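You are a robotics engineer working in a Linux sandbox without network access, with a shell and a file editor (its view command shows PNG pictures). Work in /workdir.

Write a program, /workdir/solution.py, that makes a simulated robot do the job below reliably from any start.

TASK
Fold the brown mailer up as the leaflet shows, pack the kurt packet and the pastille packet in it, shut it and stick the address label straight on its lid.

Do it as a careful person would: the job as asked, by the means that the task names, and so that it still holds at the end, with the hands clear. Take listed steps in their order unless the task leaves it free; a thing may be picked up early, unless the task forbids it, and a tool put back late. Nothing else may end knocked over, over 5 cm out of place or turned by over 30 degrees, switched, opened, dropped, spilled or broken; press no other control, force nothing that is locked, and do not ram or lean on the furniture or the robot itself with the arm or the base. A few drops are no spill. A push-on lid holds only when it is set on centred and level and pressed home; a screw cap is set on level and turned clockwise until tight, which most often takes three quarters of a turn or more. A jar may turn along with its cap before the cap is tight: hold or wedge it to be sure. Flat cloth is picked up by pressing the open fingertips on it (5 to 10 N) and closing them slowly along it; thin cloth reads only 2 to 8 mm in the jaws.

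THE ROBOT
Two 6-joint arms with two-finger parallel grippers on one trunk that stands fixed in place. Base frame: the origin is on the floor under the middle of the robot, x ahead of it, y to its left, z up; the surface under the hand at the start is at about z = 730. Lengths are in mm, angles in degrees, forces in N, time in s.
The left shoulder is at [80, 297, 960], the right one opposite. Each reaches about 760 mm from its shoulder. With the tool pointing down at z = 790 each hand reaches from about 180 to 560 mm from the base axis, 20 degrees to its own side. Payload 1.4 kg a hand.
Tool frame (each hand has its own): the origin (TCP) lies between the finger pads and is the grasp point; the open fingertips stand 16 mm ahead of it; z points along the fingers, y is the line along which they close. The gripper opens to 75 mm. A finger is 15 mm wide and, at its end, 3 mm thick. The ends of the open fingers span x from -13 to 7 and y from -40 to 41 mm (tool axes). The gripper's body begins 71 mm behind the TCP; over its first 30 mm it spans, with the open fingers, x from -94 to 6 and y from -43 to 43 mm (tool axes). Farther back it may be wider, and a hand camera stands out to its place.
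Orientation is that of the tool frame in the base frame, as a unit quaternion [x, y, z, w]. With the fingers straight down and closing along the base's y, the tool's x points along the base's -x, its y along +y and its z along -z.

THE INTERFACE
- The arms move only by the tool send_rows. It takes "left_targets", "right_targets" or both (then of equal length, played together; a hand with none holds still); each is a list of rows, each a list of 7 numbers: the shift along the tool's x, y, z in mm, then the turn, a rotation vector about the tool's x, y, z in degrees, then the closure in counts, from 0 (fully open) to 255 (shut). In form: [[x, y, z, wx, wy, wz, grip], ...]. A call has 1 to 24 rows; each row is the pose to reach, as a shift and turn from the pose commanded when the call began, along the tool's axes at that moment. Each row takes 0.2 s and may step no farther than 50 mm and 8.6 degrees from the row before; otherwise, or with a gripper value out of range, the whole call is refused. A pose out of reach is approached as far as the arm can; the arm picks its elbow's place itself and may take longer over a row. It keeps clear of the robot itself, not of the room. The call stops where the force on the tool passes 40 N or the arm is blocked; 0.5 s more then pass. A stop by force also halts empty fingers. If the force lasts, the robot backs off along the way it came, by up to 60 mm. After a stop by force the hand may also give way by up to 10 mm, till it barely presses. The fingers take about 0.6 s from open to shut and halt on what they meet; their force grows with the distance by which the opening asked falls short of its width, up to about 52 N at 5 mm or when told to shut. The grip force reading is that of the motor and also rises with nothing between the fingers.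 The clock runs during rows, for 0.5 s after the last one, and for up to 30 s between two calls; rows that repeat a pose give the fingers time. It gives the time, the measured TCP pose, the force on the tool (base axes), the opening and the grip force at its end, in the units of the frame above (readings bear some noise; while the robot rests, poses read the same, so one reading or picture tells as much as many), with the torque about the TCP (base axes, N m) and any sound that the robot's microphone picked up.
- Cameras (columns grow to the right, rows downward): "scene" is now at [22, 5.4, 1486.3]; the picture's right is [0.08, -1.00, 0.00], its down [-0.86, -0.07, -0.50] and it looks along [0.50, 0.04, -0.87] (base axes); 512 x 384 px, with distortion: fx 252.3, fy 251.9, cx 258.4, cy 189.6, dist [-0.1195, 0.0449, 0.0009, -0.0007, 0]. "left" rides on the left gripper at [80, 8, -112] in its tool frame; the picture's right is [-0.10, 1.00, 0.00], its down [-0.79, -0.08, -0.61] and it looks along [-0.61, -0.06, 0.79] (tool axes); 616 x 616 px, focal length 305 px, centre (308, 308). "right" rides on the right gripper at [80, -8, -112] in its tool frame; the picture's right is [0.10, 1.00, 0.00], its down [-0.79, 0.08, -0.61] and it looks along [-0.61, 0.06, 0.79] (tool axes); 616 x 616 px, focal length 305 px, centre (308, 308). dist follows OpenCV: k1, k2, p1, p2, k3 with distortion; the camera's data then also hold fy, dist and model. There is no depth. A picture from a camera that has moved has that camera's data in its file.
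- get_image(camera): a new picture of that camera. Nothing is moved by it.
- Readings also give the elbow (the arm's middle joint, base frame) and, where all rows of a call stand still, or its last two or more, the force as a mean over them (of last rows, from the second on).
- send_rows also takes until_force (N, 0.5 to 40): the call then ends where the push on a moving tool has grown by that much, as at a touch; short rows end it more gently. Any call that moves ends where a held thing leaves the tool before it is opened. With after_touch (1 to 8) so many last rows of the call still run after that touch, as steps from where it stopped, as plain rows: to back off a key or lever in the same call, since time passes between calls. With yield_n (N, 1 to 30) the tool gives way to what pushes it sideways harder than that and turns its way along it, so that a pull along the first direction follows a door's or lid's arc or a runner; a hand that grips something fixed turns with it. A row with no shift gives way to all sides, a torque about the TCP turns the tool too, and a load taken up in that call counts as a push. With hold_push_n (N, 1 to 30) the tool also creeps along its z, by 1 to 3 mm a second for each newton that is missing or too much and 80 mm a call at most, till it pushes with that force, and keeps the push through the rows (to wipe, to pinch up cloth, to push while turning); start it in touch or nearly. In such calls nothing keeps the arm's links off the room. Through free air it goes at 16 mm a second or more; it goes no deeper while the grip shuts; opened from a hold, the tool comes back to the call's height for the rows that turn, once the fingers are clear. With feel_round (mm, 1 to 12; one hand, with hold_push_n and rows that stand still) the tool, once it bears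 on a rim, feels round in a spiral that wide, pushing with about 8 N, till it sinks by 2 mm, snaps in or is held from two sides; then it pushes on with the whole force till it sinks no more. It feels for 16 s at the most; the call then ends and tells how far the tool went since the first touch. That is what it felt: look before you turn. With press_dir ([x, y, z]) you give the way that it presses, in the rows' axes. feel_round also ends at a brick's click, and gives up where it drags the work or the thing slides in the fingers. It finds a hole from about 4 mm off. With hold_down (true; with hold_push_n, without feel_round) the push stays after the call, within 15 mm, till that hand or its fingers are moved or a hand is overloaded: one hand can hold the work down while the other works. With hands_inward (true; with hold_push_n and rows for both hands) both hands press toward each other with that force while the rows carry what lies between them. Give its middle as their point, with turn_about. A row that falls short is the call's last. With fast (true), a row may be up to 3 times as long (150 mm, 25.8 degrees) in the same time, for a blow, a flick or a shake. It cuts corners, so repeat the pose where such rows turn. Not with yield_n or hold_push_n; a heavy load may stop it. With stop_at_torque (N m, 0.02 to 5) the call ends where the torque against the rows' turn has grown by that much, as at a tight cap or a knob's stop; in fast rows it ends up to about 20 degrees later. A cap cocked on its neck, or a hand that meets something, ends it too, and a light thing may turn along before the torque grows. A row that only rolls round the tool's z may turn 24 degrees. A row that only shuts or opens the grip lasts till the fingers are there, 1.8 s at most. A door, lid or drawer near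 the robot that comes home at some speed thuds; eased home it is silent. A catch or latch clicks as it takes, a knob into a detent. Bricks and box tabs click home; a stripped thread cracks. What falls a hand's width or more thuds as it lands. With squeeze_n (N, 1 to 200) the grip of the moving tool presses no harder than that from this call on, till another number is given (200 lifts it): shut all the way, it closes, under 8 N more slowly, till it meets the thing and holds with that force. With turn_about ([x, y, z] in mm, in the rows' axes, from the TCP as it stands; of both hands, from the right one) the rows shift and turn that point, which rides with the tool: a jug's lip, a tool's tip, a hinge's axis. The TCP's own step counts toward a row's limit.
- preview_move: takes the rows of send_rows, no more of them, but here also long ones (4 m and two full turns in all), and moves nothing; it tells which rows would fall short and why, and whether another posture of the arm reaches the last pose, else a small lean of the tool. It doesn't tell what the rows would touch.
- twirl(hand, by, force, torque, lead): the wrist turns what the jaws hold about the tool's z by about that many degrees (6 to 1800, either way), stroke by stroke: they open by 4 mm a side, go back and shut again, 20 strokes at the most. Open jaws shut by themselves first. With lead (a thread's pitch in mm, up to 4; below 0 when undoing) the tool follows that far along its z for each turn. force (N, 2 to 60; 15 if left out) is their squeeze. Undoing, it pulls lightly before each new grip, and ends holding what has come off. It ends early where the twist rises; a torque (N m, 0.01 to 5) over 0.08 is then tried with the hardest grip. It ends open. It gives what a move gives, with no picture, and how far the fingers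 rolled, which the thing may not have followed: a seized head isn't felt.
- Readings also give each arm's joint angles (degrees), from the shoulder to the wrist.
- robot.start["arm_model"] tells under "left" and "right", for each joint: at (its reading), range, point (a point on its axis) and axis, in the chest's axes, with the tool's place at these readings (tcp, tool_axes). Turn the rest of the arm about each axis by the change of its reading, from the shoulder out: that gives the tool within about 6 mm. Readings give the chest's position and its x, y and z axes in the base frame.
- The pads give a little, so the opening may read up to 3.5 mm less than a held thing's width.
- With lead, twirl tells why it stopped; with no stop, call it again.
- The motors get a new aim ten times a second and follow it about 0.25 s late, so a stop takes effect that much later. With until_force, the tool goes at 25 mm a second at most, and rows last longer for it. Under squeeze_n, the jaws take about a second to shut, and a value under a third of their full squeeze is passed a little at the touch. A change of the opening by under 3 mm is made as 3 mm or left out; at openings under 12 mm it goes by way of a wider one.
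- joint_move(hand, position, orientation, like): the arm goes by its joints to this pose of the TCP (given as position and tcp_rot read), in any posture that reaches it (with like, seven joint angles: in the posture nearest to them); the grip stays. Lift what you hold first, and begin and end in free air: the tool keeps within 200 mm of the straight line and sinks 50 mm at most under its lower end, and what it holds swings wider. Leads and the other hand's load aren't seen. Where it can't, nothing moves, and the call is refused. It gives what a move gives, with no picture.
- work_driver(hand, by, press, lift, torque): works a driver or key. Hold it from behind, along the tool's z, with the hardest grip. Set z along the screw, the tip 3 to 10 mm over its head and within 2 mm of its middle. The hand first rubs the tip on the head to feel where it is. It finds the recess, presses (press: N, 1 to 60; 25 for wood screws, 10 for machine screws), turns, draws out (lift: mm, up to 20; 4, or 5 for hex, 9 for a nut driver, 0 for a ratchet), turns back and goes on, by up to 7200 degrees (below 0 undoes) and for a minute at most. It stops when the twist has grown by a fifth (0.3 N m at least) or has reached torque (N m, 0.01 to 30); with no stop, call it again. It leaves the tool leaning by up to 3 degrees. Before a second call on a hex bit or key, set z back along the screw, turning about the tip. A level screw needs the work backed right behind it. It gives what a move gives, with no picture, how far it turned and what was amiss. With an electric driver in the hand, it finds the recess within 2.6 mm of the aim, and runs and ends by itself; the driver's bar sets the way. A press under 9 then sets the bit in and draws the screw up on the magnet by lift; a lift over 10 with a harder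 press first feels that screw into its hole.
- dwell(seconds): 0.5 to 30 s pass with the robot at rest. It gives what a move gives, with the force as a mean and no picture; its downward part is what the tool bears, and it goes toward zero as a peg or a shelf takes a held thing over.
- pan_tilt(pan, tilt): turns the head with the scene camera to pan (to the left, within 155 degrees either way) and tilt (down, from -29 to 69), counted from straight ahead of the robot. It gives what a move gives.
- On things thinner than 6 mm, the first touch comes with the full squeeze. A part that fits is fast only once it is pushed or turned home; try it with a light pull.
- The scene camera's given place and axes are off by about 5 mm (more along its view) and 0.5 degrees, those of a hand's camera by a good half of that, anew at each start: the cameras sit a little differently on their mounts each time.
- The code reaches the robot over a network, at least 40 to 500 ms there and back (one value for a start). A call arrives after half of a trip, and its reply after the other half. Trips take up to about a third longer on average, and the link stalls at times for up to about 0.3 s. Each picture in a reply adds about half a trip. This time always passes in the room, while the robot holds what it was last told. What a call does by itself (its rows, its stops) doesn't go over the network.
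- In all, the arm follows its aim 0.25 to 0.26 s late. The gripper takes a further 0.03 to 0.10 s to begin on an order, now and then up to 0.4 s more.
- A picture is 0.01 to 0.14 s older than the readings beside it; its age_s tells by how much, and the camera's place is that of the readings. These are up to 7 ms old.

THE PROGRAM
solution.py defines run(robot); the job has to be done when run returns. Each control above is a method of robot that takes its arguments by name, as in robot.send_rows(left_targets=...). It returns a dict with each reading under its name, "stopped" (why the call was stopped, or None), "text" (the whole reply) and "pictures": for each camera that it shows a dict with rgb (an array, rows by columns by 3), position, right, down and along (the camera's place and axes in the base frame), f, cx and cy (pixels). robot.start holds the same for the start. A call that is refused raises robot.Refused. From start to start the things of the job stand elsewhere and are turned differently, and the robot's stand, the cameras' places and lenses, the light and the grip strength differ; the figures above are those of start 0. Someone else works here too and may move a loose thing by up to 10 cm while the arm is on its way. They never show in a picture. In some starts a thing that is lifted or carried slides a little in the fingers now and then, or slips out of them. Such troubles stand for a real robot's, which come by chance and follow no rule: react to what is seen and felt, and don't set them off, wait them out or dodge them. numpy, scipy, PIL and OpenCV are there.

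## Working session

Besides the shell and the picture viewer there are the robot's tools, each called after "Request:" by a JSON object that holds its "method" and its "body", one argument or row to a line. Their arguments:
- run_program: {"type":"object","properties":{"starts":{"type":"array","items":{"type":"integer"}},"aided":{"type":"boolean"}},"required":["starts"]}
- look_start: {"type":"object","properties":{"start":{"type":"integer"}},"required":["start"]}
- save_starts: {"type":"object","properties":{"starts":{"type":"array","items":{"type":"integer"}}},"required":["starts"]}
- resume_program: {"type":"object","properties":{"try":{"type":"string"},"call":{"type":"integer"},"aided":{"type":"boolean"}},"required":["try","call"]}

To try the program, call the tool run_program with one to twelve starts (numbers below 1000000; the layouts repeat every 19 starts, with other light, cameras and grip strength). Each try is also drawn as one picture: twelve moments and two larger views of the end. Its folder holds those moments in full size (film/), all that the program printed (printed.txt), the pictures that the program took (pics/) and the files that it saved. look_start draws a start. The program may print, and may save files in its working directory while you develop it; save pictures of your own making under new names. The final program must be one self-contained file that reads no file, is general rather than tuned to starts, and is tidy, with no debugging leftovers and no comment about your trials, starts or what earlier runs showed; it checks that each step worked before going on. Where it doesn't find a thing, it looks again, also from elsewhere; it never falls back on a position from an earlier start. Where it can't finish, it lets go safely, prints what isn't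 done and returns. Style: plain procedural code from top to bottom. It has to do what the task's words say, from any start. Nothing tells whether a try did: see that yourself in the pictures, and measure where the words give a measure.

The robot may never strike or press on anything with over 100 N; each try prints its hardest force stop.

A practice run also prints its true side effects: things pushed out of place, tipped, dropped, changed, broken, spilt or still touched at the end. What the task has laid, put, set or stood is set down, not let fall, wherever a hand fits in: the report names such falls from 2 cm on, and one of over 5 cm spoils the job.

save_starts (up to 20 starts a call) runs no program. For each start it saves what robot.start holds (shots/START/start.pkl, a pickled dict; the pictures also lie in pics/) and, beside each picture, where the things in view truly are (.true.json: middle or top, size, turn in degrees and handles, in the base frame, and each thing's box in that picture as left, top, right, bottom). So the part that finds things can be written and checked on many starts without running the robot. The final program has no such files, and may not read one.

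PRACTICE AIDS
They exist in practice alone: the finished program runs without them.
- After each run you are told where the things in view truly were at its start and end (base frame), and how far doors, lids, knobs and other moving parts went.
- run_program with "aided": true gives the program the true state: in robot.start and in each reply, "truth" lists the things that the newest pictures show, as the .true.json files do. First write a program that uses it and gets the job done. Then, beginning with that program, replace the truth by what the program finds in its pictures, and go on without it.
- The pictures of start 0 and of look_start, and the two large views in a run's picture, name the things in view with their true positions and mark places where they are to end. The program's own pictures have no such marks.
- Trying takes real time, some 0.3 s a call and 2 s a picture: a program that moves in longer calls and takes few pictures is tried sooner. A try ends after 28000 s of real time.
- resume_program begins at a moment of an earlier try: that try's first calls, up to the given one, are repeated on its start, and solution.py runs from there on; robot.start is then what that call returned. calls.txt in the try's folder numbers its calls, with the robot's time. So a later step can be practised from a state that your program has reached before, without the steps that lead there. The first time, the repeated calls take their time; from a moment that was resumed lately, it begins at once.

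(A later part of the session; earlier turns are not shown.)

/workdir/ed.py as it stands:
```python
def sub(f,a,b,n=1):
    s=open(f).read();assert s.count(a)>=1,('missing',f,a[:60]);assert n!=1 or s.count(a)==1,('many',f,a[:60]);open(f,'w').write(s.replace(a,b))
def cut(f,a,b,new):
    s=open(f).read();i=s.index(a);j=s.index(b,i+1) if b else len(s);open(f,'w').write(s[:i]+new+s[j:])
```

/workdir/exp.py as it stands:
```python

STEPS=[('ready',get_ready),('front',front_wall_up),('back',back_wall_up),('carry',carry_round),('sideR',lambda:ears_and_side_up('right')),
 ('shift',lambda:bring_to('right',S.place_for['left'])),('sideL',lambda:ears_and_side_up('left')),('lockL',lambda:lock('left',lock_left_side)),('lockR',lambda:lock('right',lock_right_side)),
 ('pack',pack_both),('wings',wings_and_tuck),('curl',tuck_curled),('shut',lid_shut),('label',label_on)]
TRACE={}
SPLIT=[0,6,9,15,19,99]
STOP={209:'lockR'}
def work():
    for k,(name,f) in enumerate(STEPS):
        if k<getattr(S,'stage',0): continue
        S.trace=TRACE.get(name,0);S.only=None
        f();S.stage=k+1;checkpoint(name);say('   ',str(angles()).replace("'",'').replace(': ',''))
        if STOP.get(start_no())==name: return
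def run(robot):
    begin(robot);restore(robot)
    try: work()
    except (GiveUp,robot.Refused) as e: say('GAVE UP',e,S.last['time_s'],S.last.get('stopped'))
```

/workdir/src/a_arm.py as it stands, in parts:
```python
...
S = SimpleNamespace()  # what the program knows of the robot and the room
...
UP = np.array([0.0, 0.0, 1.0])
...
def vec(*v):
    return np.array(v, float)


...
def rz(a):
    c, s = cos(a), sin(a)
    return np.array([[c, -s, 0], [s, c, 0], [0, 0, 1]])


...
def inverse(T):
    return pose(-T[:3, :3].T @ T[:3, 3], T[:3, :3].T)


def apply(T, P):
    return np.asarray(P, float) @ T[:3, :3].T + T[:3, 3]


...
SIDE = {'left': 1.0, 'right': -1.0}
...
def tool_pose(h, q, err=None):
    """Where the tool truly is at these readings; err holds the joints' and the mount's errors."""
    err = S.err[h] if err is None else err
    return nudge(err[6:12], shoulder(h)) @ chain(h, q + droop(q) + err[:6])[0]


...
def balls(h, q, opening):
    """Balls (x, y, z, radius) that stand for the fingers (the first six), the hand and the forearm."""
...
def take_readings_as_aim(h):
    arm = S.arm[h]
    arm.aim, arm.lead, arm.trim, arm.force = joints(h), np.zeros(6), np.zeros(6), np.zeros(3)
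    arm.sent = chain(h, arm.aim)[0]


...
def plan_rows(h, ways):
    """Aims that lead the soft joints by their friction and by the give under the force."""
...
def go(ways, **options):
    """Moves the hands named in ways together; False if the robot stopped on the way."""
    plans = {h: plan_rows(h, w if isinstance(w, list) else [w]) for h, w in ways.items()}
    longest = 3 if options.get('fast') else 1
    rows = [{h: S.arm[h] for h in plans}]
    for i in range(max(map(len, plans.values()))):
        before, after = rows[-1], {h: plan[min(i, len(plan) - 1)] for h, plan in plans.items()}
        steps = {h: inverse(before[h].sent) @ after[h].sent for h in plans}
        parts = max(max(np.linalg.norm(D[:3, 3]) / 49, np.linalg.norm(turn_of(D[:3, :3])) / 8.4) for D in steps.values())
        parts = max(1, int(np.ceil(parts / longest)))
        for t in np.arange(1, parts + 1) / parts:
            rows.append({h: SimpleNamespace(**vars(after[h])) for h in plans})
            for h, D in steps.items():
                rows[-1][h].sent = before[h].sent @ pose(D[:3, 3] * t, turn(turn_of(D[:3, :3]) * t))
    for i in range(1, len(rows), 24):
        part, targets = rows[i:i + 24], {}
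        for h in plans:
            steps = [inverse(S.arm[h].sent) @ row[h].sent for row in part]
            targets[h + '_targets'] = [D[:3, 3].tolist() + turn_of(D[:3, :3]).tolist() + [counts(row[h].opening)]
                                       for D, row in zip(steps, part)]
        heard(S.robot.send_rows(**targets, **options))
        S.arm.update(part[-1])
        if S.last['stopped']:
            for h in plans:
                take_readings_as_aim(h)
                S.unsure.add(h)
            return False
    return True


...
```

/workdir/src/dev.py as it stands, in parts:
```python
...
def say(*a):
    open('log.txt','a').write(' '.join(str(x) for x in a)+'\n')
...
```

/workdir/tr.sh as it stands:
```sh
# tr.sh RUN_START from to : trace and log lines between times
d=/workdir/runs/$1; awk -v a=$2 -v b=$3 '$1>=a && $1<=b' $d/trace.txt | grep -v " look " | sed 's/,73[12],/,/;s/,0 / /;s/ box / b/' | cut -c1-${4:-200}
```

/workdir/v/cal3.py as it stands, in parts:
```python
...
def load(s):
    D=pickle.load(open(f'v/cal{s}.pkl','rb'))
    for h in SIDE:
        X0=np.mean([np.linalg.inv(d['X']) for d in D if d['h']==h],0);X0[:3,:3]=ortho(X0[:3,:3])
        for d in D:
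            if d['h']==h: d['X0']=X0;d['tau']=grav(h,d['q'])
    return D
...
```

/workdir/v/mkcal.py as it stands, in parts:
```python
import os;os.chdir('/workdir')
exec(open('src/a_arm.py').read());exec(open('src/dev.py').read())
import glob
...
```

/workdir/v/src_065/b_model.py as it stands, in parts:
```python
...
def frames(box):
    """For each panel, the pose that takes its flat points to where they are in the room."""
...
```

```bash
cd /workdir; sh tr.sh 066_start209 346 470 230; sed -n 1,75p src/f_drag.py
```

```text
349.2 take_front L -52,-80,85 o-3,-6,-2 f-1,0,2 w60 R 96,62,114 o0,1,2 f-1,2,3 w35 b434,-34,-90 iL1 iR1 tL1 tR1
351.3 take_front L -53,-63,48 o5,7,7 f-3,-6,2 w2 b440,-43,734,-90,2 F91 feL87 feR87 oL38
356.2 hold_ends R 92,56,64 o0,2,2 f3,-3,3 w2 L -52,-62,45 o3,6,4 f-1,-4,4 w3 b439,-39,-89 B41 F92 beR92 feL88 feR88
360.4 hold_ends R 89,10,34 o-2,1,1 f1,0,16 w2 b439,-40,-90 beL88 beR88
361.5 hold_ends R 89,9,33 o-2,1,1 f2,-1,15 w2 L -52,-63,44 o2,6,3 f0,-3,5 w2 b439,-40,-90 
363.8 hold_ends L -72,-53,104 o6,12,7 f0,-1,-2 w49 b439,-40,-90 B92
367.4 roll_over L -251,6,38 o2,-7,-5 f1,-6,4 w29 b439,-40,-90 
369.7 roll_over L -111,13,84 o4,-1,4 f-3,-5,4 w61 R 89,10,34 o-2,1,2 f2,2,12 w2 b439,-40,-90 beL90 beR89 feL90 feR89 iL9 oL86 tL9 wL-5
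371.2 roll_over L -89,11,74 o5,-3,1 f-4,-1,-3 w58 R 89,10,35 o-2,1,2 f3,1,11 w2 b439,-40,-90 iL32 oL90 tL18
373.3 roll_over L -81,14,62 o3,-2,-1 f-5,-6,4 w55 R 93,9,39 o1,-1 f1,1,-1 w2 b438,-39,734,-90,1 iL70 wL-4
375.4 roll_over L -78,15,42 o6,-1,1 f0,3,7 w43 R 93,9,39 o2,-1 f1,3,0 w2 b438,-40,733,-90,1 beL95 beR90 feL95 feR90 iL111 oL91 tL19 wL-3
377.6 roll_over L -98,4,15 o-3,-13,-8 f0,-2,11 w8 R 94,9,42 o-1,-2,4 f-1,0 w2 b437,-36,737,-90,4 beL90 feL90 iL125 tL54
378.7 drop_tabs L -97,5,16 o-3,-12,-7 f1,0,11 w9 b437,-36,737,-90,4 iL122 oL90 tL57
380.2 drop_tabs L -94,-58,77 o2,-6,10 f-2,-8,30 w10 b438,-36,737,-90,4 beR89 feR89 iL114 tL65
381.6 drop_tabs L -95,-59,73 o2,-6,6 f-1,-5,30 w10 b438,-37,737,-91,4 iL113 tL67
383.1 drop_tabs L -95,-60,73 o1,-7,6 f-1,-5,32 w10 b438,-37,737,-91,4 iL112 tL68
385.4 drop_tabs L -89,-51,147 o4,4,5 f-1,-1,-4 w24 b439,-34,737,-91,4 beL88 beR88 feL88 feR88 iL73 oL53 tL38 wL-1
388.7 roll_over L -249,9,42 o-2,1,-2 f1,-5,4 w30 b439,-34,737,-91,4 B91 F91 lid-2 oL52
391.0 roll_over L -101,10,92 o8,-3,11 f-2,-7,6 w62 R 95,7,41 o-2,-4,2 f0,1,-1 w2 b438,-34,736,-91,3 beL89 feL89 iL70 oL74
392.6 roll_over L -89,13,67 o-1,-3,-6 f-4,-2,-4 w59 R 94,8,39 o-3,-5,1 f2,1 w2 b436,-34,735,-91,2 beR89 oL77 tL37 wL-4
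394.6 roll_over L -81,7,50 o-2,-10,-13 f-5,-6,2 w56 R 95,9,41 o0,-6,-4 f-2,3,-4 w2 b435,-35,735,-91,2 beR88 iL77 oL78 tL40 wL-1
396.7 roll_over L -84,-4,16 o-5,-24,-25 f1,1,3 w42 R 95,9,42 o-1,-5,-3 f-2,2,-2 w2 b433,-35,735,-90,2 beL90 feL90 iL102 oL88 tL48
399.0 roll_over L -97,0,13 o-3,-19,-10 f3,-1,11 w8 R 96,7,43 o1,-5,-2 f-1,0,-2 w2 b435,-36,737,-90,4 iL111 oL90 tL69
400.1 drop_tabs L -98,0,13 o-3,-18,-10 f4,0,12 w9 b436,-36,738,-90,4 
402.0 drop_tabs L -93,-65,74 o3,-7,7 f-1,-6,25 w10 b443,-37,742,-91,9 iL88 tL92
404.1 drop_tabs L -87,-57,148 o7,3,6 f0,-2,-4 w23 b444,-36,742,-92,9 beR87 feR87 oR37 tL91
406.8 lock_left_side R 93,-25,171 o-4,5,9 f2,0,-4 w30 b439,-35,-92 F90 lid-1 tuck-1
408.9 lock_left_side L -203,-42,153 o-5,2,3 f0,-9,-2 w23 R 202,-25,153 o1,0,3 f0,-11,-2 w30 b439,-35,-92 feR86
414.4 take_side L -91,-37,101 o0,-1,1 f0,1,3 w39 b439,-35,-92 
417.0 take_side L -96,-12,43 o0,0,3 f-4,-7,2 w8 b439,-40,-92 B90 iL90
419.7 slide_by_side L -98,-13,46 o6,3,6 f3,3,7 w8 b430,37,735,-90,2 
424.6 roll_over STOP R 241,16,63 o0,0 f0,1,0 w29 b428,37,734,-90,2 
426.8 recover L -93,-10,160 o11,24,30 f-3,0,-4 w19 R 270,6,132 o0,6,2 f-1,-1,-3 w39 b431,36,-91 tL89
432.5 take_side L -84,-12,123 o11,21,23 f0,1,3 w39 b431,36,-91 
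435.4 take_side L -76,11,71 o16,31,31 f-2,-7,2 w0 b437,38,-94 
437.2 slide_by_side L -89,-12,59 o10,18,19 f2,0,5 w0 b437,40,-94 
441.8 roll_over R 246,17,58 o-2,-4,14 f0,-9,12 w28 b436,42,-94 
444.1 roll_over R 174,17,82 o-9,-6,2 f4,-4,4 w62 L -11,-19,56 o13,12,16 f-1,-1,2 w0 b443,115,743,-95,7 beR86 feR87 oR49
445.8 roll_over R 190,17,61 o-3,-15,-12 f1,-1,-6 w59 L 27,-16,56 o16,13,16 f-2,-2,2 w0 b444,148,-97 
448.1 roll_over R 207,17,51 o3,-12,-12 f5,-5,2 w56 L 45,-17,56 o16,13,16 f-1,-1,4 w0 b448,167,-97 oR47
450.5 roll_over R 254,21,13 o16,-25,-28 f1,0,4 w43 L 80,-13,56 o10,16,16 f0,0,2 w0 b457,204,-102 beR84 feR86 iR0 lid0 oR33 tR0
452.8 roll_over R 256,34,7 o4,-14,-16 f-2,0,2 w0 L 78,-14,55 o8,15,15 f0,-1,3 w0 b457,204,-102 
453.8 drop_tabs R 257,34,7 o5,-14,-16 f-3,0,1 w0 b457,204,-102 
455.3 drop_tabs R 268,-28,59 o4,-10,-8 f-1,-4,15 w0 b457,204,-102 
456.8 drop_tabs R 267,-29,58 o3,-11,-9 f0,-4,17 w0 b457,204,-102 
458.2 drop_tabs R 267,-31,56 o3,-13,-11 f-1,-5,22 w0 b457,204,-102 
460.5 drop_tabs R 264,-14,147 o0,4,5 f1,-1,-4 w24 b457,204,-102 
464.1 roll_over STOP R 403,65,59 o0,0 f-1,0,-1 w29 b457,204,-102,0 
466.5 recover L 86,-13,168 o12,30,38 f-2,0,-3 w20 R 436,54,132 o1,4,2 f-3,-1,-4 w39 b457,204,-102 


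# ---------------------------------------------------------------- making room and bringing the blank into place

def look(*guesses, **spread):
    """Brings the mailer's state up to date. Each guess holds angles that may have come about; spread widens its place."""
    loose = [name for name in ('front', 'back') if 4 < S.box[name] < 80]
    spread = {'x': 6, 'y': 6, 'yaw': 3, **dict.fromkeys(loose, 4), **{name: 6 for guess in guesses for name in guess}, **spread}
    guesses = [{**S.box, **guess} for guess in guesses or [{}]]
    move({h: stay(h, hold=1) for h in SIDE})
    views = [take_view(name) for name in ('scene', 'left', 'right')]
    S.box, share = fit_mailer(views, guesses, spread);seen(views, spread, share)
    if share < 0.55:
        recover()
        views = [overview()]
        found = [box for box in (find_mailer(views[0], guess) for guess in guesses) if box]
        if not found:
            raise GiveUp('the mailer is not where or as it should be')
        S.box, share = fit_mailer(views, found, spread);seen(views, spread, share)


def slanted(out, outward, backward=15.0):
    """A tool that closes along the level direction out and leans that way, and toward the robot, as does its camera."""
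    ahead = np.cross(out, UP) * np.sign(out[1])
    return turn(np.cross(UP, out) * outward) @ turn(np.cross(ahead, UP) * backward) @ tool(-UP, np.cross(UP, ahead))


def touching(p, R):
    """Where the middle of the shut fingertips is when their lowest corner rests at the height of p."""
    return p - UP * min(R[2] @ (x, y, 17) for x in (-9, 7) for y in (-3, 3)) + UP * (R[2] @ TIP)


def own_side(h):
    return vec(0, SIDE[h], 0)


def pressing_tool(h, p):
    """A tool for pressing on p that leans to its own side, where it grips best, and as far back as the reach needs."""
    ahead = p[0] - shoulder(h)[0]
    return slanted(own_side(h), np.interp(SIDE[h] * p[1], (200, 330), (40, 20)), np.interp(ahead, (220, 330, 420, 540), (0, 15, 15, 35)))


def drag(tracks, load, over=TABLE + 110):
    """Presses shut fingertips on the first point of each track and draws what is under them along it."""
    fly({h: route(h, P[0] + 22 * UP, pressing_tool(h, P[0]), opening=0, over=over) for h, P in tracks.items()})
    ways = {}
    for h, P in tracks.items():
        first, last = pressing_tool(h, P[0]), pressing_tool(h, P[-1])
        ways[h] = pin(P[0], first, load)
        P = np.array([touching(p, pressing_tool(h, p)) for p in P])
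        ways[h] += [way(p, pressing_tool(h, p), load * (0.4 * (p - before) / max(4, np.linalg.norm(p - before)) - UP), step=50, swing=9)
                    for before, p in zip(P, P[1:])]
        ways[h] += [way(P[-1], last, ways[h][-1].force, hold=1), way(P[-1], last, -load / 3 * UP), way(P[-1], last), way(P[-1] + 15 * UP, last), way(P[-1] + 95 * UP, last, step=45, hold=2)]
    move(ways)


def move(ways, **options):
    if not go(ways, **options):
        raise Stopped('an arm met something')


def recover():
    """Lets go of the mailer and takes both hands up into free air."""
    for _ in range(3):
        ways = {}
        for h in SIDE:
            now = stay(h)
            back = now.p - 40 * now.R[:, 2] * (now.p[2] < TABLE + 130)
            ways[h] = [way(now.p, now.R, opening=max(20, S.arm[h].opening, width(h) + 10), hold=2), way(back, now.R, step=20),
                       way(back + max(0, TABLE + 130 - back[2]) * UP, now.R, step=25)]
        if go(ways, squeeze_n=200):
            break
    for h in list(S.unsure):
        anchor(h)
```

```bash
cd /workdir; sed -n 76,300p src/f_drag.py; cat mocks.sh
```

```text
def eased(length, step):
    """Shares of a way, row by row, that begin and end gently."""
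    n = max(2, int(np.ceil(length / step)) + 1)
    return np.interp(np.arange(n + 1), [0, 1, n - 1, n], [0, 0.5, n - 1.5, n - 1]) / (n - 1) if n > 2 else vec(0, 0.5, 1)


def outline(box, extra=()):
    """Points round the mailer in its own axes, with extra ones for the hands."""
    P = placed({**box, 'x': 0, 'y': 0, 'yaw': 0}, EDGE_PANEL[::5], EDGE_POINT[::5])[:, :2]
    return np.vstack([P, *extra])


def laid(P, places):
    """These points of the mailer in the room, for each place (x, y, yaw)."""
    x, y, yaw = np.moveaxis(np.asarray(places, float)[..., None], -2, 0)
    return np.stack([x + P[:, 0] * cos(yaw) - P[:, 1] * sin(yaw), y + P[:, 0] * sin(yaw) + P[:, 1] * cos(yaw)], -1)


def crowding(P, places):
    return (np.maximum(0, 25 - on_map(S.clear, laid(P, places)).min(-1)) / 5) ** 2


def best_place(P, wish, slack):
    """The place nearest to the wish at which these points of the mailer are clear of the feeder and the leaflet."""
    places = np.array(np.meshgrid(*[np.linspace(-2.5, 2.5, n) * s + w for n, s, w in zip((11, 21, 5), slack, wish)])).reshape(3, -1).T
    places = places[places[:, 0] > S.front + 105]
    return places[(crowding(P, places) + (((places - wish) / (np.array(slack) + 1e-6)) ** 2).sum(1)).argmin()]


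def best_path(P, start, goal, share=1.0, held=False):
    """Places from start to goal, bowed out so that the mailer touches nothing; unless it is held, it may turn either way."""
    t, middle, paths, costs = np.linspace(0, share, 25)[:, None], P.mean(0)[None], [], []
    a, b = laid(middle, start), laid(middle, goal)
    short = wrap(goal[2] - start[2])
    for swing in (short, short - 360 * np.sign(short))[:1 if held else 2]:
        yaw = start[2] + swing * t
        for bow in (np.mgrid[-10:11:10, -20:61:20] if held else np.mgrid[-100:101:20, -100:101:20]).reshape(2, -1).T:
            line = a + (b - a) * t + bow * np.sin(np.pi * t)
            path = np.hstack([line - laid(middle, np.hstack([0 * line, yaw]))[:, 0], yaw])
            paths.append(path)
            costs.append(crowding(P, path).max() + crowding(P, path).mean() + (bow ** 2).sum() / 3000 + abs(swing) / 15
                         + (max(0, S.front + 80 - line[:, 0].min()) / 10) ** 2)
    return paths[np.argmin(costs)]


def best_stroke(path):
    """Tracks for two fingertips on the blank that take it as far along the path as the arms allow."""
    spots = np.array([(x, y) for x in range(-180, 181, 20) for y in range(-80, 261, 20)
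                      if abs(x) < 50 or abs(y) < 30 or (abs(x) < 110 and abs(y) < 90)], float)
    for n in range(len(path), 2, -1):
        P = laid(spots, path[:n])
        length = np.linalg.norm(np.diff(P, axis=0), axis=2).sum(0)
        spare = {h: np.minimum.reduce([590 - r, r - 260, 2 * (P[..., 0] - max(S.front + 20, 250)), 0 * r + 4 * (190 - length)]).min(0)
                 for h in SIDE for r in [np.linalg.norm(P - shoulder(h)[:2], axis=2)]}
        apart = P[::3, :, None] - P[::3, None]
        span = np.linalg.norm(apart[0], axis=2)
        score = np.minimum.reduce([np.minimum(spare['left'][:, None], spare['right']) / 2, span - 200,
                                   np.minimum(apart[..., 1].min(0), P[-1, :, None, 1] - P[-1, :, 1]) - 130])
        for k in np.argsort(-score, axis=None)[:12]:
            if score.flat[k] < 0:
                break
            tracks = {h: np.insert(P[:, i], 2, TABLE + CARD, axis=1) for h, i in zip(SIDE, np.unravel_index(k, score.shape))}
            if all(room_for_both({h: (T[i], pressing_tool(h, T[i])) for h, T in tracks.items()}) > 0 for i in (0, n // 2, n - 1)):
                t = eased(max(np.linalg.norm(np.diff(T, axis=0), axis=1).sum() for T in tracks.values()), 22) * (n - 1)
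                return {h: np.column_stack([np.interp(t, np.arange(n), c) for c in T.T]) for h, T in tracks.items()}, path[round(0.75 * (n - 1))]
    raise GiveUp('the mailer lies out of reach')


def room_for_both(poses):
    bodies = {h: balls(h, joints_for(h, p, R), 0) for h, (p, R) in poses.items()}
    return min(room(h, p, R, others=bodies[OTHER[h]]) for h, (p, R) in poses.items())


def place_of(box):
    return vec(*(box[n] for n in PLACE))


def is_at(goal, leeway=1.0):
    miss = place_of(S.box) - goal
    return np.hypot(*miss[:2]) < 15 * leeway and abs(wrap(miss[2])) < 5 * leeway


def drag_blank(goal):
    for _ in range(12):
        if is_at(goal):
            return
        beyond = vec(0, 0, np.clip(wrap(goal[2] - S.box['yaw']), -3, 3))
        tracks, reached = best_stroke(best_path(outline(S.box), place_of(S.box), goal + beyond, 1.15))
        try:
            drag(tracks, 6)
        except Stopped:
            recover()
        S.box.update(zip(PLACE, reached));say('stroke to', reached)
        look(x=20, y=20, yaw=10)
    if not is_at(goal, 2):
        raise GiveUp('the blank would not slide into place')


def plan_places():
    """Where the mailer is to lie for its front and back, and for the rest; and the points that it sweeps on its way."""
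    flat = outline(S.box)
    walled = outline({**S.box, 'front': 75, 'back': 75})
    S.first_place = best_place(outline(S.box, [(x, -215) for x in (-10, 50, 110)]), (410, -15, -4), (20, 50, 6))
    hand = np.array([(x, y) for x in (250, 310) for y in (-140, -80, -20, 40)])
    S.place_for = {'right': best_place(np.vstack([walled, hand]), (430, 50, -90), (8, 60, 0)),
                   'left': best_place(np.minimum(np.vstack([walled, hand]), (200, 400)), (430, -35, -90), (8, 50, 0))}
    paths = [(flat, best_path(flat, place_of(S.box), S.first_place)), (walled, best_path(walled, S.first_place, S.place_for['right'], held=True))]
    hands = [laid(np.array([(-30, 350), (30, 350)]), S.first_place), laid(np.array([(-275, -30), (-275, 30)]), S.place_for['left'])]
    return np.vstack([laid(P, path).reshape(-1, 2) for P, path in paths] + hands)


def parking_spot(name, swept, must=False):
    """The nearest free spot to the left to which the packet can be pushed in a straight line, and how bad that spot is."""
    start, other = S.things[name].top[:2], S.things[PACKETS[1 - PACKETS.index(name)]].top[:2]
    spots = np.vstack([start, np.mgrid[220:560:10, 200:560:10].reshape(2, -1).T])
    lines = start + np.linspace(0.15, 1, 12)[:, None, None] * (spots - start)
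    blank = laid(outline(S.box), place_of(S.box))
    reach, length = (np.linalg.norm(spots - p, axis=1) for p in (shoulder('left')[:2], start))
    on = (spots - start) / (length[:, None] + 1e-6)
    behind = start - 77 * on
    lacks = [80 - cKDTree(swept).query(spots)[0], 65 - on_map(S.bare, spots), 125 - np.linalg.norm(spots - other, axis=1),
             (reach - 490) * (length > 0), (95 - np.linalg.norm(lines - other, axis=2).min(0)) / 2,
             (55 - cKDTree(blank).query(lines)[0].min(0)) / 2, 50 - on_map(S.clear, lines).min(0),
             np.minimum(350 - spots[:, 0], 530 - spots[:, 1]) * (length > 0), (270 - reach) * (length > 0),
             np.minimum(205 + 45 * on[:, 0].clip(0) - behind[:, 0], 470 - behind[:, 1]) * (length > 0), (45 - length) * must]
    cost = np.sum(np.maximum(0, lacks) ** 2, 0) / 10 + length / 10 + 25 * (length > 0)
    return spots[cost.argmin()], cost.min()


def seek(name, h):
    """Looks for a thing with a hand's camera where it was last seen, else with the head, turned ever farther toward it."""
    for attempt in range(4):
        last = S.things.get(name)
        aim = vec(430, 330 * SIDE[h], TABLE) if last is None else last.top
        hover(h, aim + (15 * attempt, -10 * attempt * SIDE[h], 0), 140 + 30 * attempt)
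        found = find_thing(take_view(h), name, near=None if last is None else last.top)
        if found:
            S.things[name] = found;say('  found',name,found.top,found.yaw,'%.2f'%found.score,[truth().get(name.replace('label','address label'),{}).get(k) for k in('centre','yaw')])
            return found
        fly({h: rest(h)})
        if attempt:
            heard(S.robot.pan_tilt(pan=(attempt - 1) * 15 * SIDE[h], tilt=58))
        S.things[name] = find_thing(take_view('scene'), name) or last;say('  not seen',name,S.things[name])
    raise GiveUp('the %s was not found' % name)


def hover(h, p, height):
    """Brings a hand's camera to see p a little short of the fingertips."""
    away = (p - shoulder(h))[:2]
    heading, reach = np.degrees(np.arctan2(away[1], away[0])), np.linalg.norm(away)

    def placing(angle, distance):
        return np.r_[shoulder(h)[:2] + distance * vec(cos(heading), sin(heading)), p[2] + height - 40], lean(heading + 180, angle)

    def cost(choice):
        tip, R = placing(*choice)
        _, down, ahead = apply(inverse(pose(tip - R @ TIP, R) @ S.mount[h]), p)
        q = joints_for(h, tip, R)
        spare = min(4 * (joint_margin(q) - 3), gap_to_stand(h, balls(h, q, 75)) - 25)
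        return abs(np.degrees(np.arctan2(down, ahead)) + 24) + abs(choice[0]) / 4 + ahead / 30 + max(0, -spare)

    tip, R = placing(*min(((angle, distance) for angle in range(-30, 31, 5) for distance in reach + np.arange(-200, 101, 20)), key=cost))
    fly({h: route(h, tip, R, opening=75, over=TABLE + 110) + [way(tip, R, hold=1)]})


def park_packets(swept):
    """Slides the packets out of the mailer's way and into good reach."""
    for _ in range(6):
        spots = {name: parking_spot(name, swept) for name in PACKETS}
        moves = [name for name in PACKETS if np.linalg.norm(spots[name][0] - S.things[name].top[:2]) > 20]
        if not moves:
            return
        name = min(moves, key=lambda name: spots[name][1])
        seek(name, 'left')
        shove(name, parking_spot(name, swept)[0])


def shove(name, spot):
    """Pushes a packet to this spot with the tips of the half-open fingers."""
    packet = S.things[name]
    if np.linalg.norm(spot - packet.top[:2]) < 10:
        return
    on = unit(np.r_[spot - packet.top[:2], 0]);say('park', name, packet.top, spot)
    start = np.r_[packet.top[:2], TABLE + 6] - (abs(on @ rz(packet.yaw)) @ (28, 53, 0) + 24) * on
    end = np.r_[spot, TABLE + 6] - 38 * on

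    def pusher(p, side, angle):
        R = turn(unit(np.cross(p - shoulder('left'), UP)) * angle) @ tool(-UP, side * np.cross(on, UP))
        return touching(p, R) + 23 * abs(R[2, 1]) * UP, R

    def cost(p, side, angle):
        tip, R = pusher(p, side, angle)
        return abs(angle) + sum(3 * max(0, 12 - room('left', tip + z * UP, R, 44)) + 3 * max(0, 18 - margin_of('left', way(tip + z * UP, R))) for z in (0, 70))

    def best_angle(p, side):
        return min(range(-20, 61, 5), key=lambda angle: cost(p, side, angle))

    side = min((1, -1), key=lambda side: sum(cost(p, side, best_angle(p, side)) for p in (start, end)))
    angles = [best_angle(p, side) for p in (start, end)]
    track = [pusher(start + (end - start) * t, side, np.interp(t, (0, 1), angles)) for t in eased(np.linalg.norm(end - start), 18)]
    (p, R), (last, turned) = track[0], track[-1]
    try:
        fly({'left': route('left', p + 45 * UP, R, opening=44, over=TABLE + 110)})
        move({'left': [way(p + 15 * UP, R), way(p, R, step=8)] + [way(*pose_there, step=45) for pose_there in track[1:] + track[-1:]]
              + [way(last - 15 * on, turned), way(last - 15 * on + 60 * UP, turned)]})
    except Stopped:
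        recover()
    packet.top = np.r_[spot, packet.top[2]]
    seek(name, 'left')


def get_ready():
    calibrate_on_blank(far_poses)
    S.things = {name: find_thing(S.overview, name) for name in LOOKS}
    for name in LOOKS:
        if S.things[name] is None:
            seek(name, 'left' if name in PACKETS else 'right')
    survey(S.overview)
    swept = plan_places();say('places', S.first_place, S.place_for)
    park_packets(swept)
    drag_blank(S.first_place)
    calibrate_on_blank(working_poses);set_gauge()
    drag_blank(S.first_place)
cd /workdir; for s in $*; do echo $s; done | xargs -P2 -I{} sh -c 'N=400 python3 v/mock.py {} > /tmp/mock_{}.txt 2>&1'
for s in $*; do echo "== $s $(grep -a places /tmp/mock_start$s/log.txt | sed 's/array//g')"; awk '/GAVE|arms|stand$|Error|File/ || (/friction/ && $6>36 && $4=="move")' /tmp/mock_$s.txt | head -10; done
```

```bash
cd /workdir; cat v/mock.py; python3 -c "
import pickle
L=pickle.load(open('v/layouts.pkl','rb'))
print(type(L))
for k in range(19):
    d=L[k]; f=d['label feeder'] if isinstance(d,dict) else [t for t in d if t['name']=='label feeder'][0]
    print(k,f)
" | cut -c1-160
```

```text
# smoke test: runs solution.py against an ideal robot that shows stale pictures; catches crashes only
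import sys,pickle,numpy as np,os,copy
start=sys.argv[1];t0=float(sys.argv[2]) if len(sys.argv)>2 else 0
os.makedirs(f'/tmp/mock_start{start}',exist_ok=True);os.chdir(f'/tmp/mock_start{start}');os.system('rm -f log.txt')
G={};exec(compile(open('/workdir/solution.py').read(),'solution.py','exec'),G);S=G['S']
class R:
    class Refused(Exception): pass
    def __init__(s):
        s.start=pickle.load(open(f'/workdir/shots/{int(start)%19}/start.pkl','rb'));s.start['time_s']=t0;s.start.setdefault('truth',[]);s.t=t0;s.n=0;s.pics=0;s.T=None
    def reply(s):
        r=dict(s.start);r.update(text='click click',stopped=None,time_s=round(s.t,1));s.n+=1
        for h,T in s.T.items():
            r[h+'_joint angles']=np.insert(G['plain_joints'](h,T),2,0).tolist();r[h+'_gripper_width']=s.w[h]
        return r
    def init(s):
        if s.T is None: s.T={h:S.arm[h].sent for h in G['SIDE']};s.w={h:S.arm[h].opening for h in G['SIDE']}
    def send_rows(s,left_targets=None,right_targets=None,**o):
        s.init()
        for h,rows in(('left',left_targets),('right',right_targets)):
            if rows:
                assert len(rows)<=24;r=np.array(rows[-1],float);s.T[h]=s.T[h]@G['pose'](r[:3],G['turn'](r[3:6]));s.w[h]=max(51 if o.get('squeeze_n')==25 or (s.w[h]==51 and r[6]==255) else 3,75*(1-r[6]/255));n=len(rows)
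        s.t+=.2*n+.7;return s.reply()
    def get_image(s,camera):
        s.init();s.t+=.15;s.pics+=1;p=overview_picture() if OV and camera=='scene' else dict(s.start['pictures'][camera])
        if camera!='scene':
            C=s.T[camera]@S.mount[camera];p.update(position=C[:3,3],right=C[:3,0],down=C[:3,1],along=C[:3,2])
        return {'pictures':{camera:p}}
    def joint_move(s,**k): s.t+=1.2;return s.reply()
    def dwell(s,seconds): s.init();s.t+=seconds;return s.reply()
    def pan_tilt(s,**k): s.t+=1;return s.reply()
def fit(views,guesses,spread):
    b=dict(guesses[0])
    if spread.get('x')==20: b.update({n:b[n]+.9*G['wrap'](g-b[n]) for n,g in zip(G['PLACE'],S.first_place)} if np.abs(G['wrap'](G['place_of'](b)-S.first_place)).max()<40 else {})
    return b,1.0
G['fit_mailer']=fit
LAY=pickle.load(open('/workdir/v/layouts.pkl','rb'))[int(start)%19]
import glob,json
from PIL import Image
OV=[f for f in sorted(glob.glob('/workdir/runs/06[3-9]_start*/pics/002_scene.png')) if int(f.split('start')[1].split('/')[0])%19==int(start)%19]
def overview_picture():
    j=json.load(open(OV[-1][:-4]+'.json'));j=j.get('camera',j);return {**{k:np.array(v) if isinstance(v,list) else v for k,v in j.items()},'rgb':np.array(Image.open(OV[-1]).convert('RGB'))}
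def cal(poses):
    if not getattr(S,'box',None): S.box=G['flat_blank'](*LAY['brown mailer']['centre'][:2],LAY['brown mailer']['yaw'])
    S.overview=G['overview']()
    for k,pair in enumerate(zip(*map(poses,G['SIDE']))): G['fly']({h:G['route'](h,p,R,opening=75,over=730+(0 if k else 150))+[G['way'](p,R,hold=1)] for h,(p,R) in zip(G['SIDE'],pair)})
    G['overview']()
G['calibrate_on_blank']=cal
import itertools;cnt=itertools.count()
G['redness_inside']=lambda:np.full(900,(0,-1,1)[min(next(cnt),2)])
G['true_box']=lambda:dict(S.box)
_ft=G['find_thing']
def ft(view,name,floor=730,near=None):
    if name in getattr(S,'things',{}) and S.things[name]: return S.things[name]
    t=pickle.load(open('/workdir/v/layouts.pkl','rb'))[int(start)%19][name.replace('label','address label')]
    return G['SimpleNamespace'](top=np.r_[t['centre'][:2],730+G['LOOKS'][name].height],yaw=t['yaw'],score=1)
G['find_thing']=ft
G['truth']=lambda _t=G['truth']:{**{n:{'centre':[0,0,0],'yaw':0} for n in G['PACKETS']},**_t()}  # clicks
G['checkpoint']=lambda name:G['say']('GRAZE ---- done',name,S.last['time_s'])
r=R();G['run'](r);print('mock ok: %.0f s, %d calls, %d pictures'%(r.t-t0,r.n,r.pics));os.system('grep -aE "beyond|GAVE|GRAZE" log.txt | head -%s'%os.environ.get('N',8))
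<class 'dict'>Traceback (most recent call last):
  File "<string>", line 6, in <module>
    d=L[k]; f=d['label feeder'] if isinstance(d,dict) else [t for t in d if t['name']=='label feeder'][0]
              ~^^^^^^^^^^^^^^^^
KeyError: 'label feeder'
```

```bash
cd /workdir; python3 - <<'E'
import pickle,glob,json,numpy as np
L=pickle.load(open('v/layouts.pkl','rb'))
print(L[0].keys(), L[0]['address label'])
for k in range(19):
    ts=[t for f in glob.glob(f'shots/{k}/pics/*.true.json') for t in (lambda j:j if isinstance(j,list) else j.get('things',j))(json.load(open(f)))]
    f=[t for t in ts if t['name']=='label feeder']
    print(k,L[k]['address label']['centre'],L[k]['address label']['yaw'],(f[0]['centre'],f[0]['yaw'],f[0].get('size')) if f else None)
E
cat src/e_things.py | sed -n 60,110p; grep -a places runs/065*/log.txt | sed 's/array//g' | cut -c1-150
```

```text
dict_keys(['brown mailer', 'kurt packet', 'brown mailer inside', 'pastille packet', 'address label', 'brown mailer right wall top', 'brown mailer right inner wall', 'brown mailer right outer wall', 'brown mailer right front ear', 'brown mailer left front ear', 'brown mailer front wall', 'brown mailer right back ear', 'brown mailer left outer wall', 'brown mailer left wall top', 'brown mailer left inner wall', 'brown mailer back wall']) {'name': 'address label', 'centre': [431.0, -371.0, 805.0], 'size': [76.0, 100.0, 0.0], 'yaw': -67.0, 'tilt': 0, 'foot_top_z': [804.0, 806.0]}
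0 [431.0, -371.0, 805.0] -67.0 None
1 [361.0, -331.0, 805.0] -74.0 None
2 [325.0, -392.0, 805.0] -61.0 ([354.0, -376.0, 767.0], -61.0, [120.0, 118.0, 75.0])
3 [405.0, -359.0, 805.0] -104.0 ([437.0, -367.0, 767.0], -104.0, [120.0, 118.0, 75.0])
4 [384.0, -403.0, 805.0] -77.0 None
5 [495.0, -280.0, 805.0] -128.0 None
6 [553.0, -481.0, 805.0] -81.0 None
7 [314.0, -317.0, 805.0] -108.0 ([346.0, -327.0, 767.0], -108.0, [120.0, 118.0, 75.0])
8 [448.0, -530.0, 805.0] -114.0 None
9 [534.0, -424.0, 805.0] -60.0 None
10 [439.0, -247.0, 805.0] -73.0 ([470.0, -237.0, 767.0], -73.0, [120.0, 118.0, 75.0])
11 [314.0, -393.0, 805.0] -55.0 ([341.0, -375.0, 767.0], -55.0, [120.0, 118.0, 75.0])
12 [418.0, -325.0, 805.0] -64.0 None
13 [277.0, -508.0, 805.0] -86.0 None
14 [358.0, -437.0, 805.0] -60.0 ([386.0, -421.0, 767.0], -60.0, [120.0, 118.0, 75.0])
15 [295.0, -416.0, 805.0] -111.0 None
16 [301.0, -404.0, 805.0] -74.0 ([333.0, -395.0, 767.0], -74.0, [120.0, 118.0, 75.0])
17 [298.0, -365.0, 805.0] -120.0 None
18 [480.0, -373.0, 805.0] -71.0 None


def find_thing(view, name, floor=TABLE, near=None):
    """The middle of the thing's top and its turn; None if it isn't seen."""
    z, reach = floor + LOOKS[name].height, LOOKS[name].reach
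    low, high = (vec(200, -680), vec(770, 680)) if near is None else (near[:2] - 130, near[:2] + 130)
    xs, ys = (np.arange(a - reach, b + reach, 3.0) for a, b in zip(low, high))
    scores, yaws = match_print(view, name, z, xs, ys, np.arange(-180, 180, 9.0))
    scores[(xs < 195) | (xs > 770)] = 0
    found = []
    for _ in range(6):
        i, j = np.unravel_index(scores.argmax(), scores.shape)
        if scores[i, j] < 0.45:
            break
        scores[np.hypot(xs[:, None] - xs[i], ys - ys[j]) < 14] = 0
        us, vs = (np.arange(-reach - 8, reach + 8.5) + v for v in (xs[i], ys[j]))
        close, turns = (m[reach:-reach, reach:-reach] for m in match_print(view, name, z, us, vs, yaws[i, j] + np.arange(-7, 7.1)))
        i, j = np.unravel_index(close.argmax(), close.shape)
        found.append(SimpleNamespace(top=vec(us[i + reach], vs[j + reach], z), yaw=turns[i, j], score=close[i, j]))
    S.found = found
    return max((thing for thing in found if thing.score > LOOKS[name].least), key=lambda thing: thing.score, default=None)


def survey(view):
    """Maps how far each spot is from the feeder and the leaflet, and from anything that isn't bare table."""
    bare_red, bare_light = table_colour(view)
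    red, light = (from_above(view, image, TABLE, MAP_X, MAP_Y) for image in (view.red - bare_red, view.light - bare_light))
    X, Y = np.meshgrid(MAP_X, MAP_Y, indexing='ij')
    loose = from_above(view, silhouette(view, camera_pose(view), S.box).astype(float), TABLE, MAP_X, MAP_Y) > 0
    loose = cv2.dilate(loose.astype(np.uint8), np.ones((7, 7), np.uint8)) > 0
    for name in PACKETS:
        loose |= np.hypot(X - S.things[name].top[0] - 5, Y - S.things[name].top[1] - 3) < 85

    def solid(mask, cells):
        return cv2.morphologyEx((mask & ~loose).astype(np.uint8), cv2.MORPH_OPEN, np.ones((cells, cells), np.uint8))

    not_table = solid(~((abs(red) < 0.25) & (light > -1.4)), 4)
    S.front = np.percentile([MAP_X[np.flatnonzero(column[MAP_X < 330]).max(initial=0)]
                             for column in not_table.T[abs(MAP_Y - 130) < 330]], 70)
    drawings = solid((red > 0.2) & (X > 570) & (Y > -150) & (Y < 520), 3)
    blocked = cv2.dilate(drawings, np.ones((45, 36), np.uint8), anchor=(26, 29))  # the leaflet round its drawings
    label = S.things['label']
    x, y = np.tensordot(rz(-label.yaw)[:2, :2], [X - label.top[0], Y - label.top[1]], 1)
    blocked |= (abs(x) < 61) & (abs(y - 30) < 61) | (abs(x) < 40) & (abs(y) < 52)
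    S.clear, S.bare = (cv2.distanceTransform(1 - mask, cv2.DIST_L2, 5) * CELL for mask in (blocked, blocked | not_table))


def on_map(distances, P):
    return map_coordinates(distances, [(P[..., 0] - MAP_X[0]) / CELL, (P[..., 1] - MAP_Y[0]) / CELL], order=1, mode='nearest')
runs/065_start209/log.txt:places [410. -15.  -4.] {'right': ([430.,  50., -90.]), 'left': ([430., -35., -90.])}
runs/065_start210/log.txt:places [410.   -2.5  -4. ] {'right': ([430.,  80., -90.]), 'left': ([430. , -22.5, -90. ])}
runs/065_start212/log.txt:places [410. -15.  -4.] {'right': ([430.,  50., -90.]), 'left': ([430., -35., -90.])}
runs/065_start213/log.txt:places [410. -15.  -4.] {'right': ([430.,  50., -90.]), 'left': ([430., -35., -90.])}
runs/065_start214/log.txt:places [410.  35.  -4.] {'right': ([426., 110., -90.]), 'left': ([430. ,   2.5, -90. ])}
runs/065_start216/log.txt:places [410. -15.  -4.] {'right': ([430.,  80., -90.]), 'left': ([430., -35., -90.])}
runs/065_start218/log.txt:places [410. -15.  -4.] {'right': ([430.,  50., -90.]), 'left': ([430., -35., -90.])}
runs/065_start219/log.txt:places [420.   72.5  -4. ] {'right': ([426., 155., -90.]), 'left': ([426. ,  52.5, -90. ])}
runs/065_start220/log.txt:places [410. -15.  -4.] {'right': ([430.,  50., -90.]), 'left': ([430., -35., -90.])}
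runs/065_start224/log.txt:places [400. -15.  -4.] {'right': ([430.,  50., -90.]), 'left': ([430., -35., -90.])}
runs/065_start225/log.txt:places [410. -15.  -4.] {'right': ([430.,  50., -90.]), 'left': ([430., -35., -90.])}
runs/065_start227/log.txt:places [410. -15.  -4.] {'right': ([430.,  50., -90.]), 'left': ([430., -35., -90.])}
```

```bash
cd /workdir; cat >> src/dev.py <<'E'
def hand_points(h,q,opening):
    T=tool_pose(h,q);y=opening/2+3
    P=[(x,v,z) for x in(-94,-44,6) for v in(-43,0,43) for z in(-71,-101)]+[(x,s*y,16) for x in(-9,7) for s in(1,-1)]+[(x,s*(y+8),-30) for x in(-45,7) for s in(1,-1)]
    B=balls(h,q,opening)[10:]
    return np.vstack([apply(T,P),B[:,:3]-B[:,3:]*UP])
if 'mock' in os.getcwd():
    _go2=go
    def go(ways,**o):
        f=sys._getframe(1)
        while f.f_code.co_name in('move','go','fly'): f=f.f_back
        L=getattr(S,'things',{}).get('label')
        if L is not None and 'right' in ways and f.f_code.co_name not in('take_label','peel','scoop'):
            W=ways['right'];prev=S.arm['right'];P=[]
            for a in plan_rows('right',W if isinstance(W,list) else[W]):
                P+=[hand_points('right',prev.aim+(a.aim-prev.aim)*t,a.opening) for t in(.33,.67,1)];prev=a
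            P=np.vstack(P);Q=(P-L.top)@rz(L.yaw)
            d=np.linalg.norm(np.maximum(np.maximum(vec(-60,-26,-75)-Q,Q-vec(60,92,0)),0),axis=1);k=d.argmin()
            if d[k]<22: say('  GRAZE feeder t%.0f'%S.last['time_s'],f.f_code.co_name,'gap',round(d[k]),'at',apply(inverse(frames(S.box)['base']),P[k]).round())
        return _go2(ways,**o)
E
sed -i "s/GAVE|arms|stand\$|Error|File/GAVE|arms|stand\$|Error|File|feeder/" mocks.sh; cat mocks.sh
python3 - <<'E'
from ed import *
sub('src/a_arm.py','''            for h in plans:
                take_readings_as_aim(h)
                S.unsure.add(h)''','''            for h in SIDE:
                take_readings_as_aim(h)
                S.unsure.add(h)''')
E
sed -i 's/^STOP=.*/STOP={}/' exp.py; sh mk.sh; time sh mocks.sh 0 1 5 7 10 12 16 9 15 3
```

```text
cd /workdir; for s in $*; do echo $s; done | xargs -P2 -I{} sh -c 'N=400 python3 v/mock.py {} > /tmp/mock_{}.txt 2>&1'
for s in $*; do echo "== $s $(grep -a places /tmp/mock_start$s/log.txt | sed 's/array//g')"; awk '/GAVE|arms|stand$|Error|File/ || (/friction/ && $6>36 && $4=="move")' /tmp/mock_$s.txt | head -10; done
== 0 places [410. -15.  -4.] {'right': ([430.,  50., -90.]), 'left': ([430., -35., -90.])}
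== 1 places [410.   -2.5  -4. ] {'right': ([430.,  80., -90.]), 'left': ([430. , -22.5, -90. ])}
== 5 places [410.  35.  -4.] {'right': ([426., 110., -90.]), 'left': ([430. ,   2.5, -90. ])}
  GRAZE friction t363 move left 50 [-17.  64.  35.  67. 112.  59.] take_packet
== 7 places [410. -15.  -4.] {'right': ([430.,  80., -90.]), 'left': ([430. , -22.5, -90. ])}
== 10 places [410.  85.  -4.] {'right': ([430., 170., -90.]), 'left': ([430. ,  52.5, -90. ])}
== 12 places [410.  10.  -4.] {'right': ([430., 110., -90.]), 'left': ([430., -10., -90.])}
== 16 places [410. -15.  -4.] {'right': ([430.,  50., -90.]), 'left': ([430., -35., -90.])}
== 9 places [410. -15.  -4.] {'right': ([430.,  50., -90.]), 'left': ([430., -35., -90.])}
  GRAZE friction t366 move left 38 [  3.  64.  42.  58.  91. -27.] shove
  GRAZE friction t468 move right 79 [-25.  62.  27.  81.  60.  35.] take_label
== 15 places [400. -15.  -4.] {'right': ([430.,  50., -90.]), 'left': ([430., -35., -90.])}
== 3 places [410. -15.  -4.] {'right': ([430.,  50., -90.]), 'left': ([430., -35., -90.])}
real	1m30.415s
user	2m55.065s
sys	0m1.856s
```

```bash
cd /workdir; head -c 1500 /tmp/mock_0.txt; grep -c . /tmp/mock_start0/log.txt; grep -a feeder /tmp/mock_start0/log.txt | head; grep -n "_go2\|^def go\|_go0" solution.py
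```

```text
  GRAZE feeder t53 cal gap 9 at [  88. -256.   80.]
  GRAZE feeder t56 cal gap 13 at [  89. -253.   83.]
GRAZE ---- done ready 71.2
  GRAZE fly t90 left raise_front [409.5 -15.1  -4.6] 4 row 0 ball 1 tuck
  GRAZE move t93 left raise_front [409.5 -15.1  -4.6] -16 row 11 ball 6 tuck
  GRAZE move t98 left raise_front [409.5 -15.1  -4.6] -16 row 1 ball 6 tuck
GRAZE ---- done front 112.8
  GRAZE move t131 left raise_back [409.5 -15.1  -4.6] -35 row 12 ball 15 tuck
GRAZE ---- done back 141.0
  GRAZE move t148 left slide_to [409.5 -15.1  -4.6] -16 row 12 ball 14 left wing
GRAZE ---- done carry 158.5
  GRAZE friction t168 fly right 25 [ 6. 56. 58. 52. 46. 13.] fold_ears
  GRAZE feeder t180 take_front gap 21 at [334.  36.  95.]
  GRAZE feeder t187 slip_under gap 21 at [332.  36.  95.]
GRAZE ---- done sideR 199.2
GRAZE ---- done shift 212.7
  GRAZE friction t222 fly left 25 [ 4. 56. 58. 54. 46. 11.] fold_ears
GRAZE ---- done sideL 253.4
  GRAZE friction t253 fly right 25 [21. 49. 58. 65. 95. 21.] take_front
GRAZE ---- done lockL 292.8
  GRAZE feeder t301 roll_over gap 0 at [354.  19.  72.]
  GRAZE feeder t304 roll_over gap 0 at [359.  62.  74.]
GRAZE ---- done lockR 327.9
  GRAZE friction t328 fly left 25 [-24.  49.  58.  51.  90.   0.] hover
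GRAZE ---- done pack 370.3
  GRAZE friction t370 fly left 24 [  1.  45.  60.  72.  53. -89.] fold_wings
  GRAZE friction t373 move right 25 [ 17.  47.  59.  59.  55. -69.] fold_wings
  GRAZE friction t375 move right 25 [ 17.  47.  59.  59.  55. -6329
  GRAZE feeder t53 cal gap 9 at [  88. -256.   80.]
  GRAZE feeder t56 cal gap 13 at [  89. -253.   83.]
  GRAZE feeder t180 take_front gap 21 at [334.  36.  95.]
  GRAZE feeder t187 slip_under gap 21 at [332.  36.  95.]
  GRAZE feeder t301 roll_over gap 0 at [354.  19.  72.]
  GRAZE feeder t304 roll_over gap 0 at [359.  62.  74.]
301:def go(ways, **options):
2146:_go0=go
2147:def go(ways,**o):
2148:    ok=_go0(ways,**o);m=truth().get('brown mailer')
2162:    _go2=go
2174:        return _go2(ways,**o)
```

```bash
cd /workdir; sed -i 's/Error|File\//Error|File|feeder\//' mocks.sh; for s in 0 1 5 7 10 12 16 9 15 3; do echo "== $s"; grep -a feeder /tmp/mock_$s.txt | sed 's/  GRAZE feeder//; s/  */ /g' | tr '\n' ';'; echo; done; sed -n 1,40p src/d_calib.py | head -5; grep -n "def far_poses" -A22 src/d_calib.py
```

```text
== 0
 t53 cal gap 9 at [ 88. -256. 80.]; t56 cal gap 13 at [ 89. -253. 83.]; t180 take_front gap 21 at [334. 36. 95.]; t187 slip_under gap 21 at [332. 36. 95.]; t301 roll_over gap 0 at [354. 19. 72.]; t304 roll_over gap 0 at [359. 62. 74.];
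== 1
 t75 cal gap 0 at [ 43. -243. 71.]; t78 cal gap 2 at [ 41. -241. 72.]; t202 take_front gap 13 at [318. -8. 78.]; t209 slip_under gap 15 at [316. -8. 78.]; t211 raise_side gap 20 at [321. -22. 90.]; t324 roll_over gap 0 at [355. -40. 73.]; t327 roll_over gap 0 at [347. -40. 62.];
== 5
 t56 cal gap 21 at [ 89. -255. 81.]; t305 roll_over gap 2 at [374. 62. 77.]; t308 roll_over gap 0 at [359. 62. 74.];
== 7
 t66 cal gap 4 at [ -18. -256. 75.]; t68 cal gap 9 at [ -17. -252. 78.]; t314 roll_over gap 4 at [355. -40. 64.]; t318 roll_over gap 11 at [347. -40. 62.];
== 10
 t67 cal gap 21 at [ 113. -224. 87.]; t69 cal gap 5 at [ 92. -254. 80.]; t71 cal gap 7 at [ 92. -251. 82.]; t318 roll_over gap 0 at [354. 19. 72.]; t322 roll_over gap 0 at [359. 62. 74.]; t411 bend_tuck gap 22 at [202. -23. 78.];
== 12
 t65 cal gap 5 at [ 93. -253. 80.]; t68 cal gap 8 at [ 94. -250. 83.]; t115 raise_front gap 19 at [ 107. -221. 86.]; t192 take_front gap 22 at [334. 36. 95.]; t314 roll_over gap 0 at [354. 19. 72.]; t317 roll_over gap 0 at [360. 4. 74.];
== 16

== 9

== 15

== 3
 t54 cal gap 18 at [ 29. -269. 85.]; t302 roll_over gap 1 at [355. -40. 73.]; t305 roll_over gap 0 at [360. 4. 74.];

# ---------------------------------------------------------------- finding the blank, calibrating on it

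ARM_SPREAD = np.repeat([3.0, 3.0, 2.0, 10.0, 0.3, 2.7], 3)
SCENE_SPREAD = np.repeat([0.5, 5.0], 3)
127:def far_poses(h):
128-    s = SIDE[h]
129-    x, y = np.clip(at(0, 40, 0)[:2], (380, -110), (450, 110))
130-    return [(vec(x + dx, y + s * dy, z), lean(s * heading, angle, s * roll)) for dx, dy, z, heading, angle, roll in (
131-        (-30, 180, 900, 170, 5, 0), (-50, 140, 850, 140, 30, 0), (10, 150, 860, 120, 40, 55), (20, 130, 850, 90, 12, 0),
132-        (50, 190, 860, 90, 30, -5), (-40, 170, 850, 70, 8, 0), (0, 150, 880, 110, 25, -10))]
133-
134-
135-def working_poses(h):
136-    """Poses close over the blank that are like those of the folding."""
137-    poses = {'left': ((0, 300, 35, 12, 15), (0, 270, 45, 45, 10), (0, 130, 50, 60, 25), (20, 180, 45, 40, 28), (30, 80, 45, 0, 22),
138-                      (-10, 20, 45, 30, 12), (40, 110, 70, 0, 55), (-70, 190, 50, 10, 0)),
139-             'right': ((0, 30, 35, 25, 12), (20, -130, 45, 45, 10), (20, -140, 50, 56, 22), (30, -50, 45, 0, 22), (40, -110, 70, 0, 55),
140-                       (-20, -150, 50, 35, 10), (60, -130, 60, 40, 28), (-70, -60, 50, 10, 0))}
141-    return [(at(x, y, z), slanted(own_side(h), outward, backward)) for x, y, z, outward, backward in poses[h]]
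142-
143-
144-def calibration_round(poses):
145-    """Takes pictures of the flat blank from these poses and calibrates anew; False if it moved meanwhile or doesn't fit."""
146-    views = [overview()]
147-    S.box = find_mailer(views[0], flat_blank(400, 0, 0))
148-    if not S.box:
149-        return False
```

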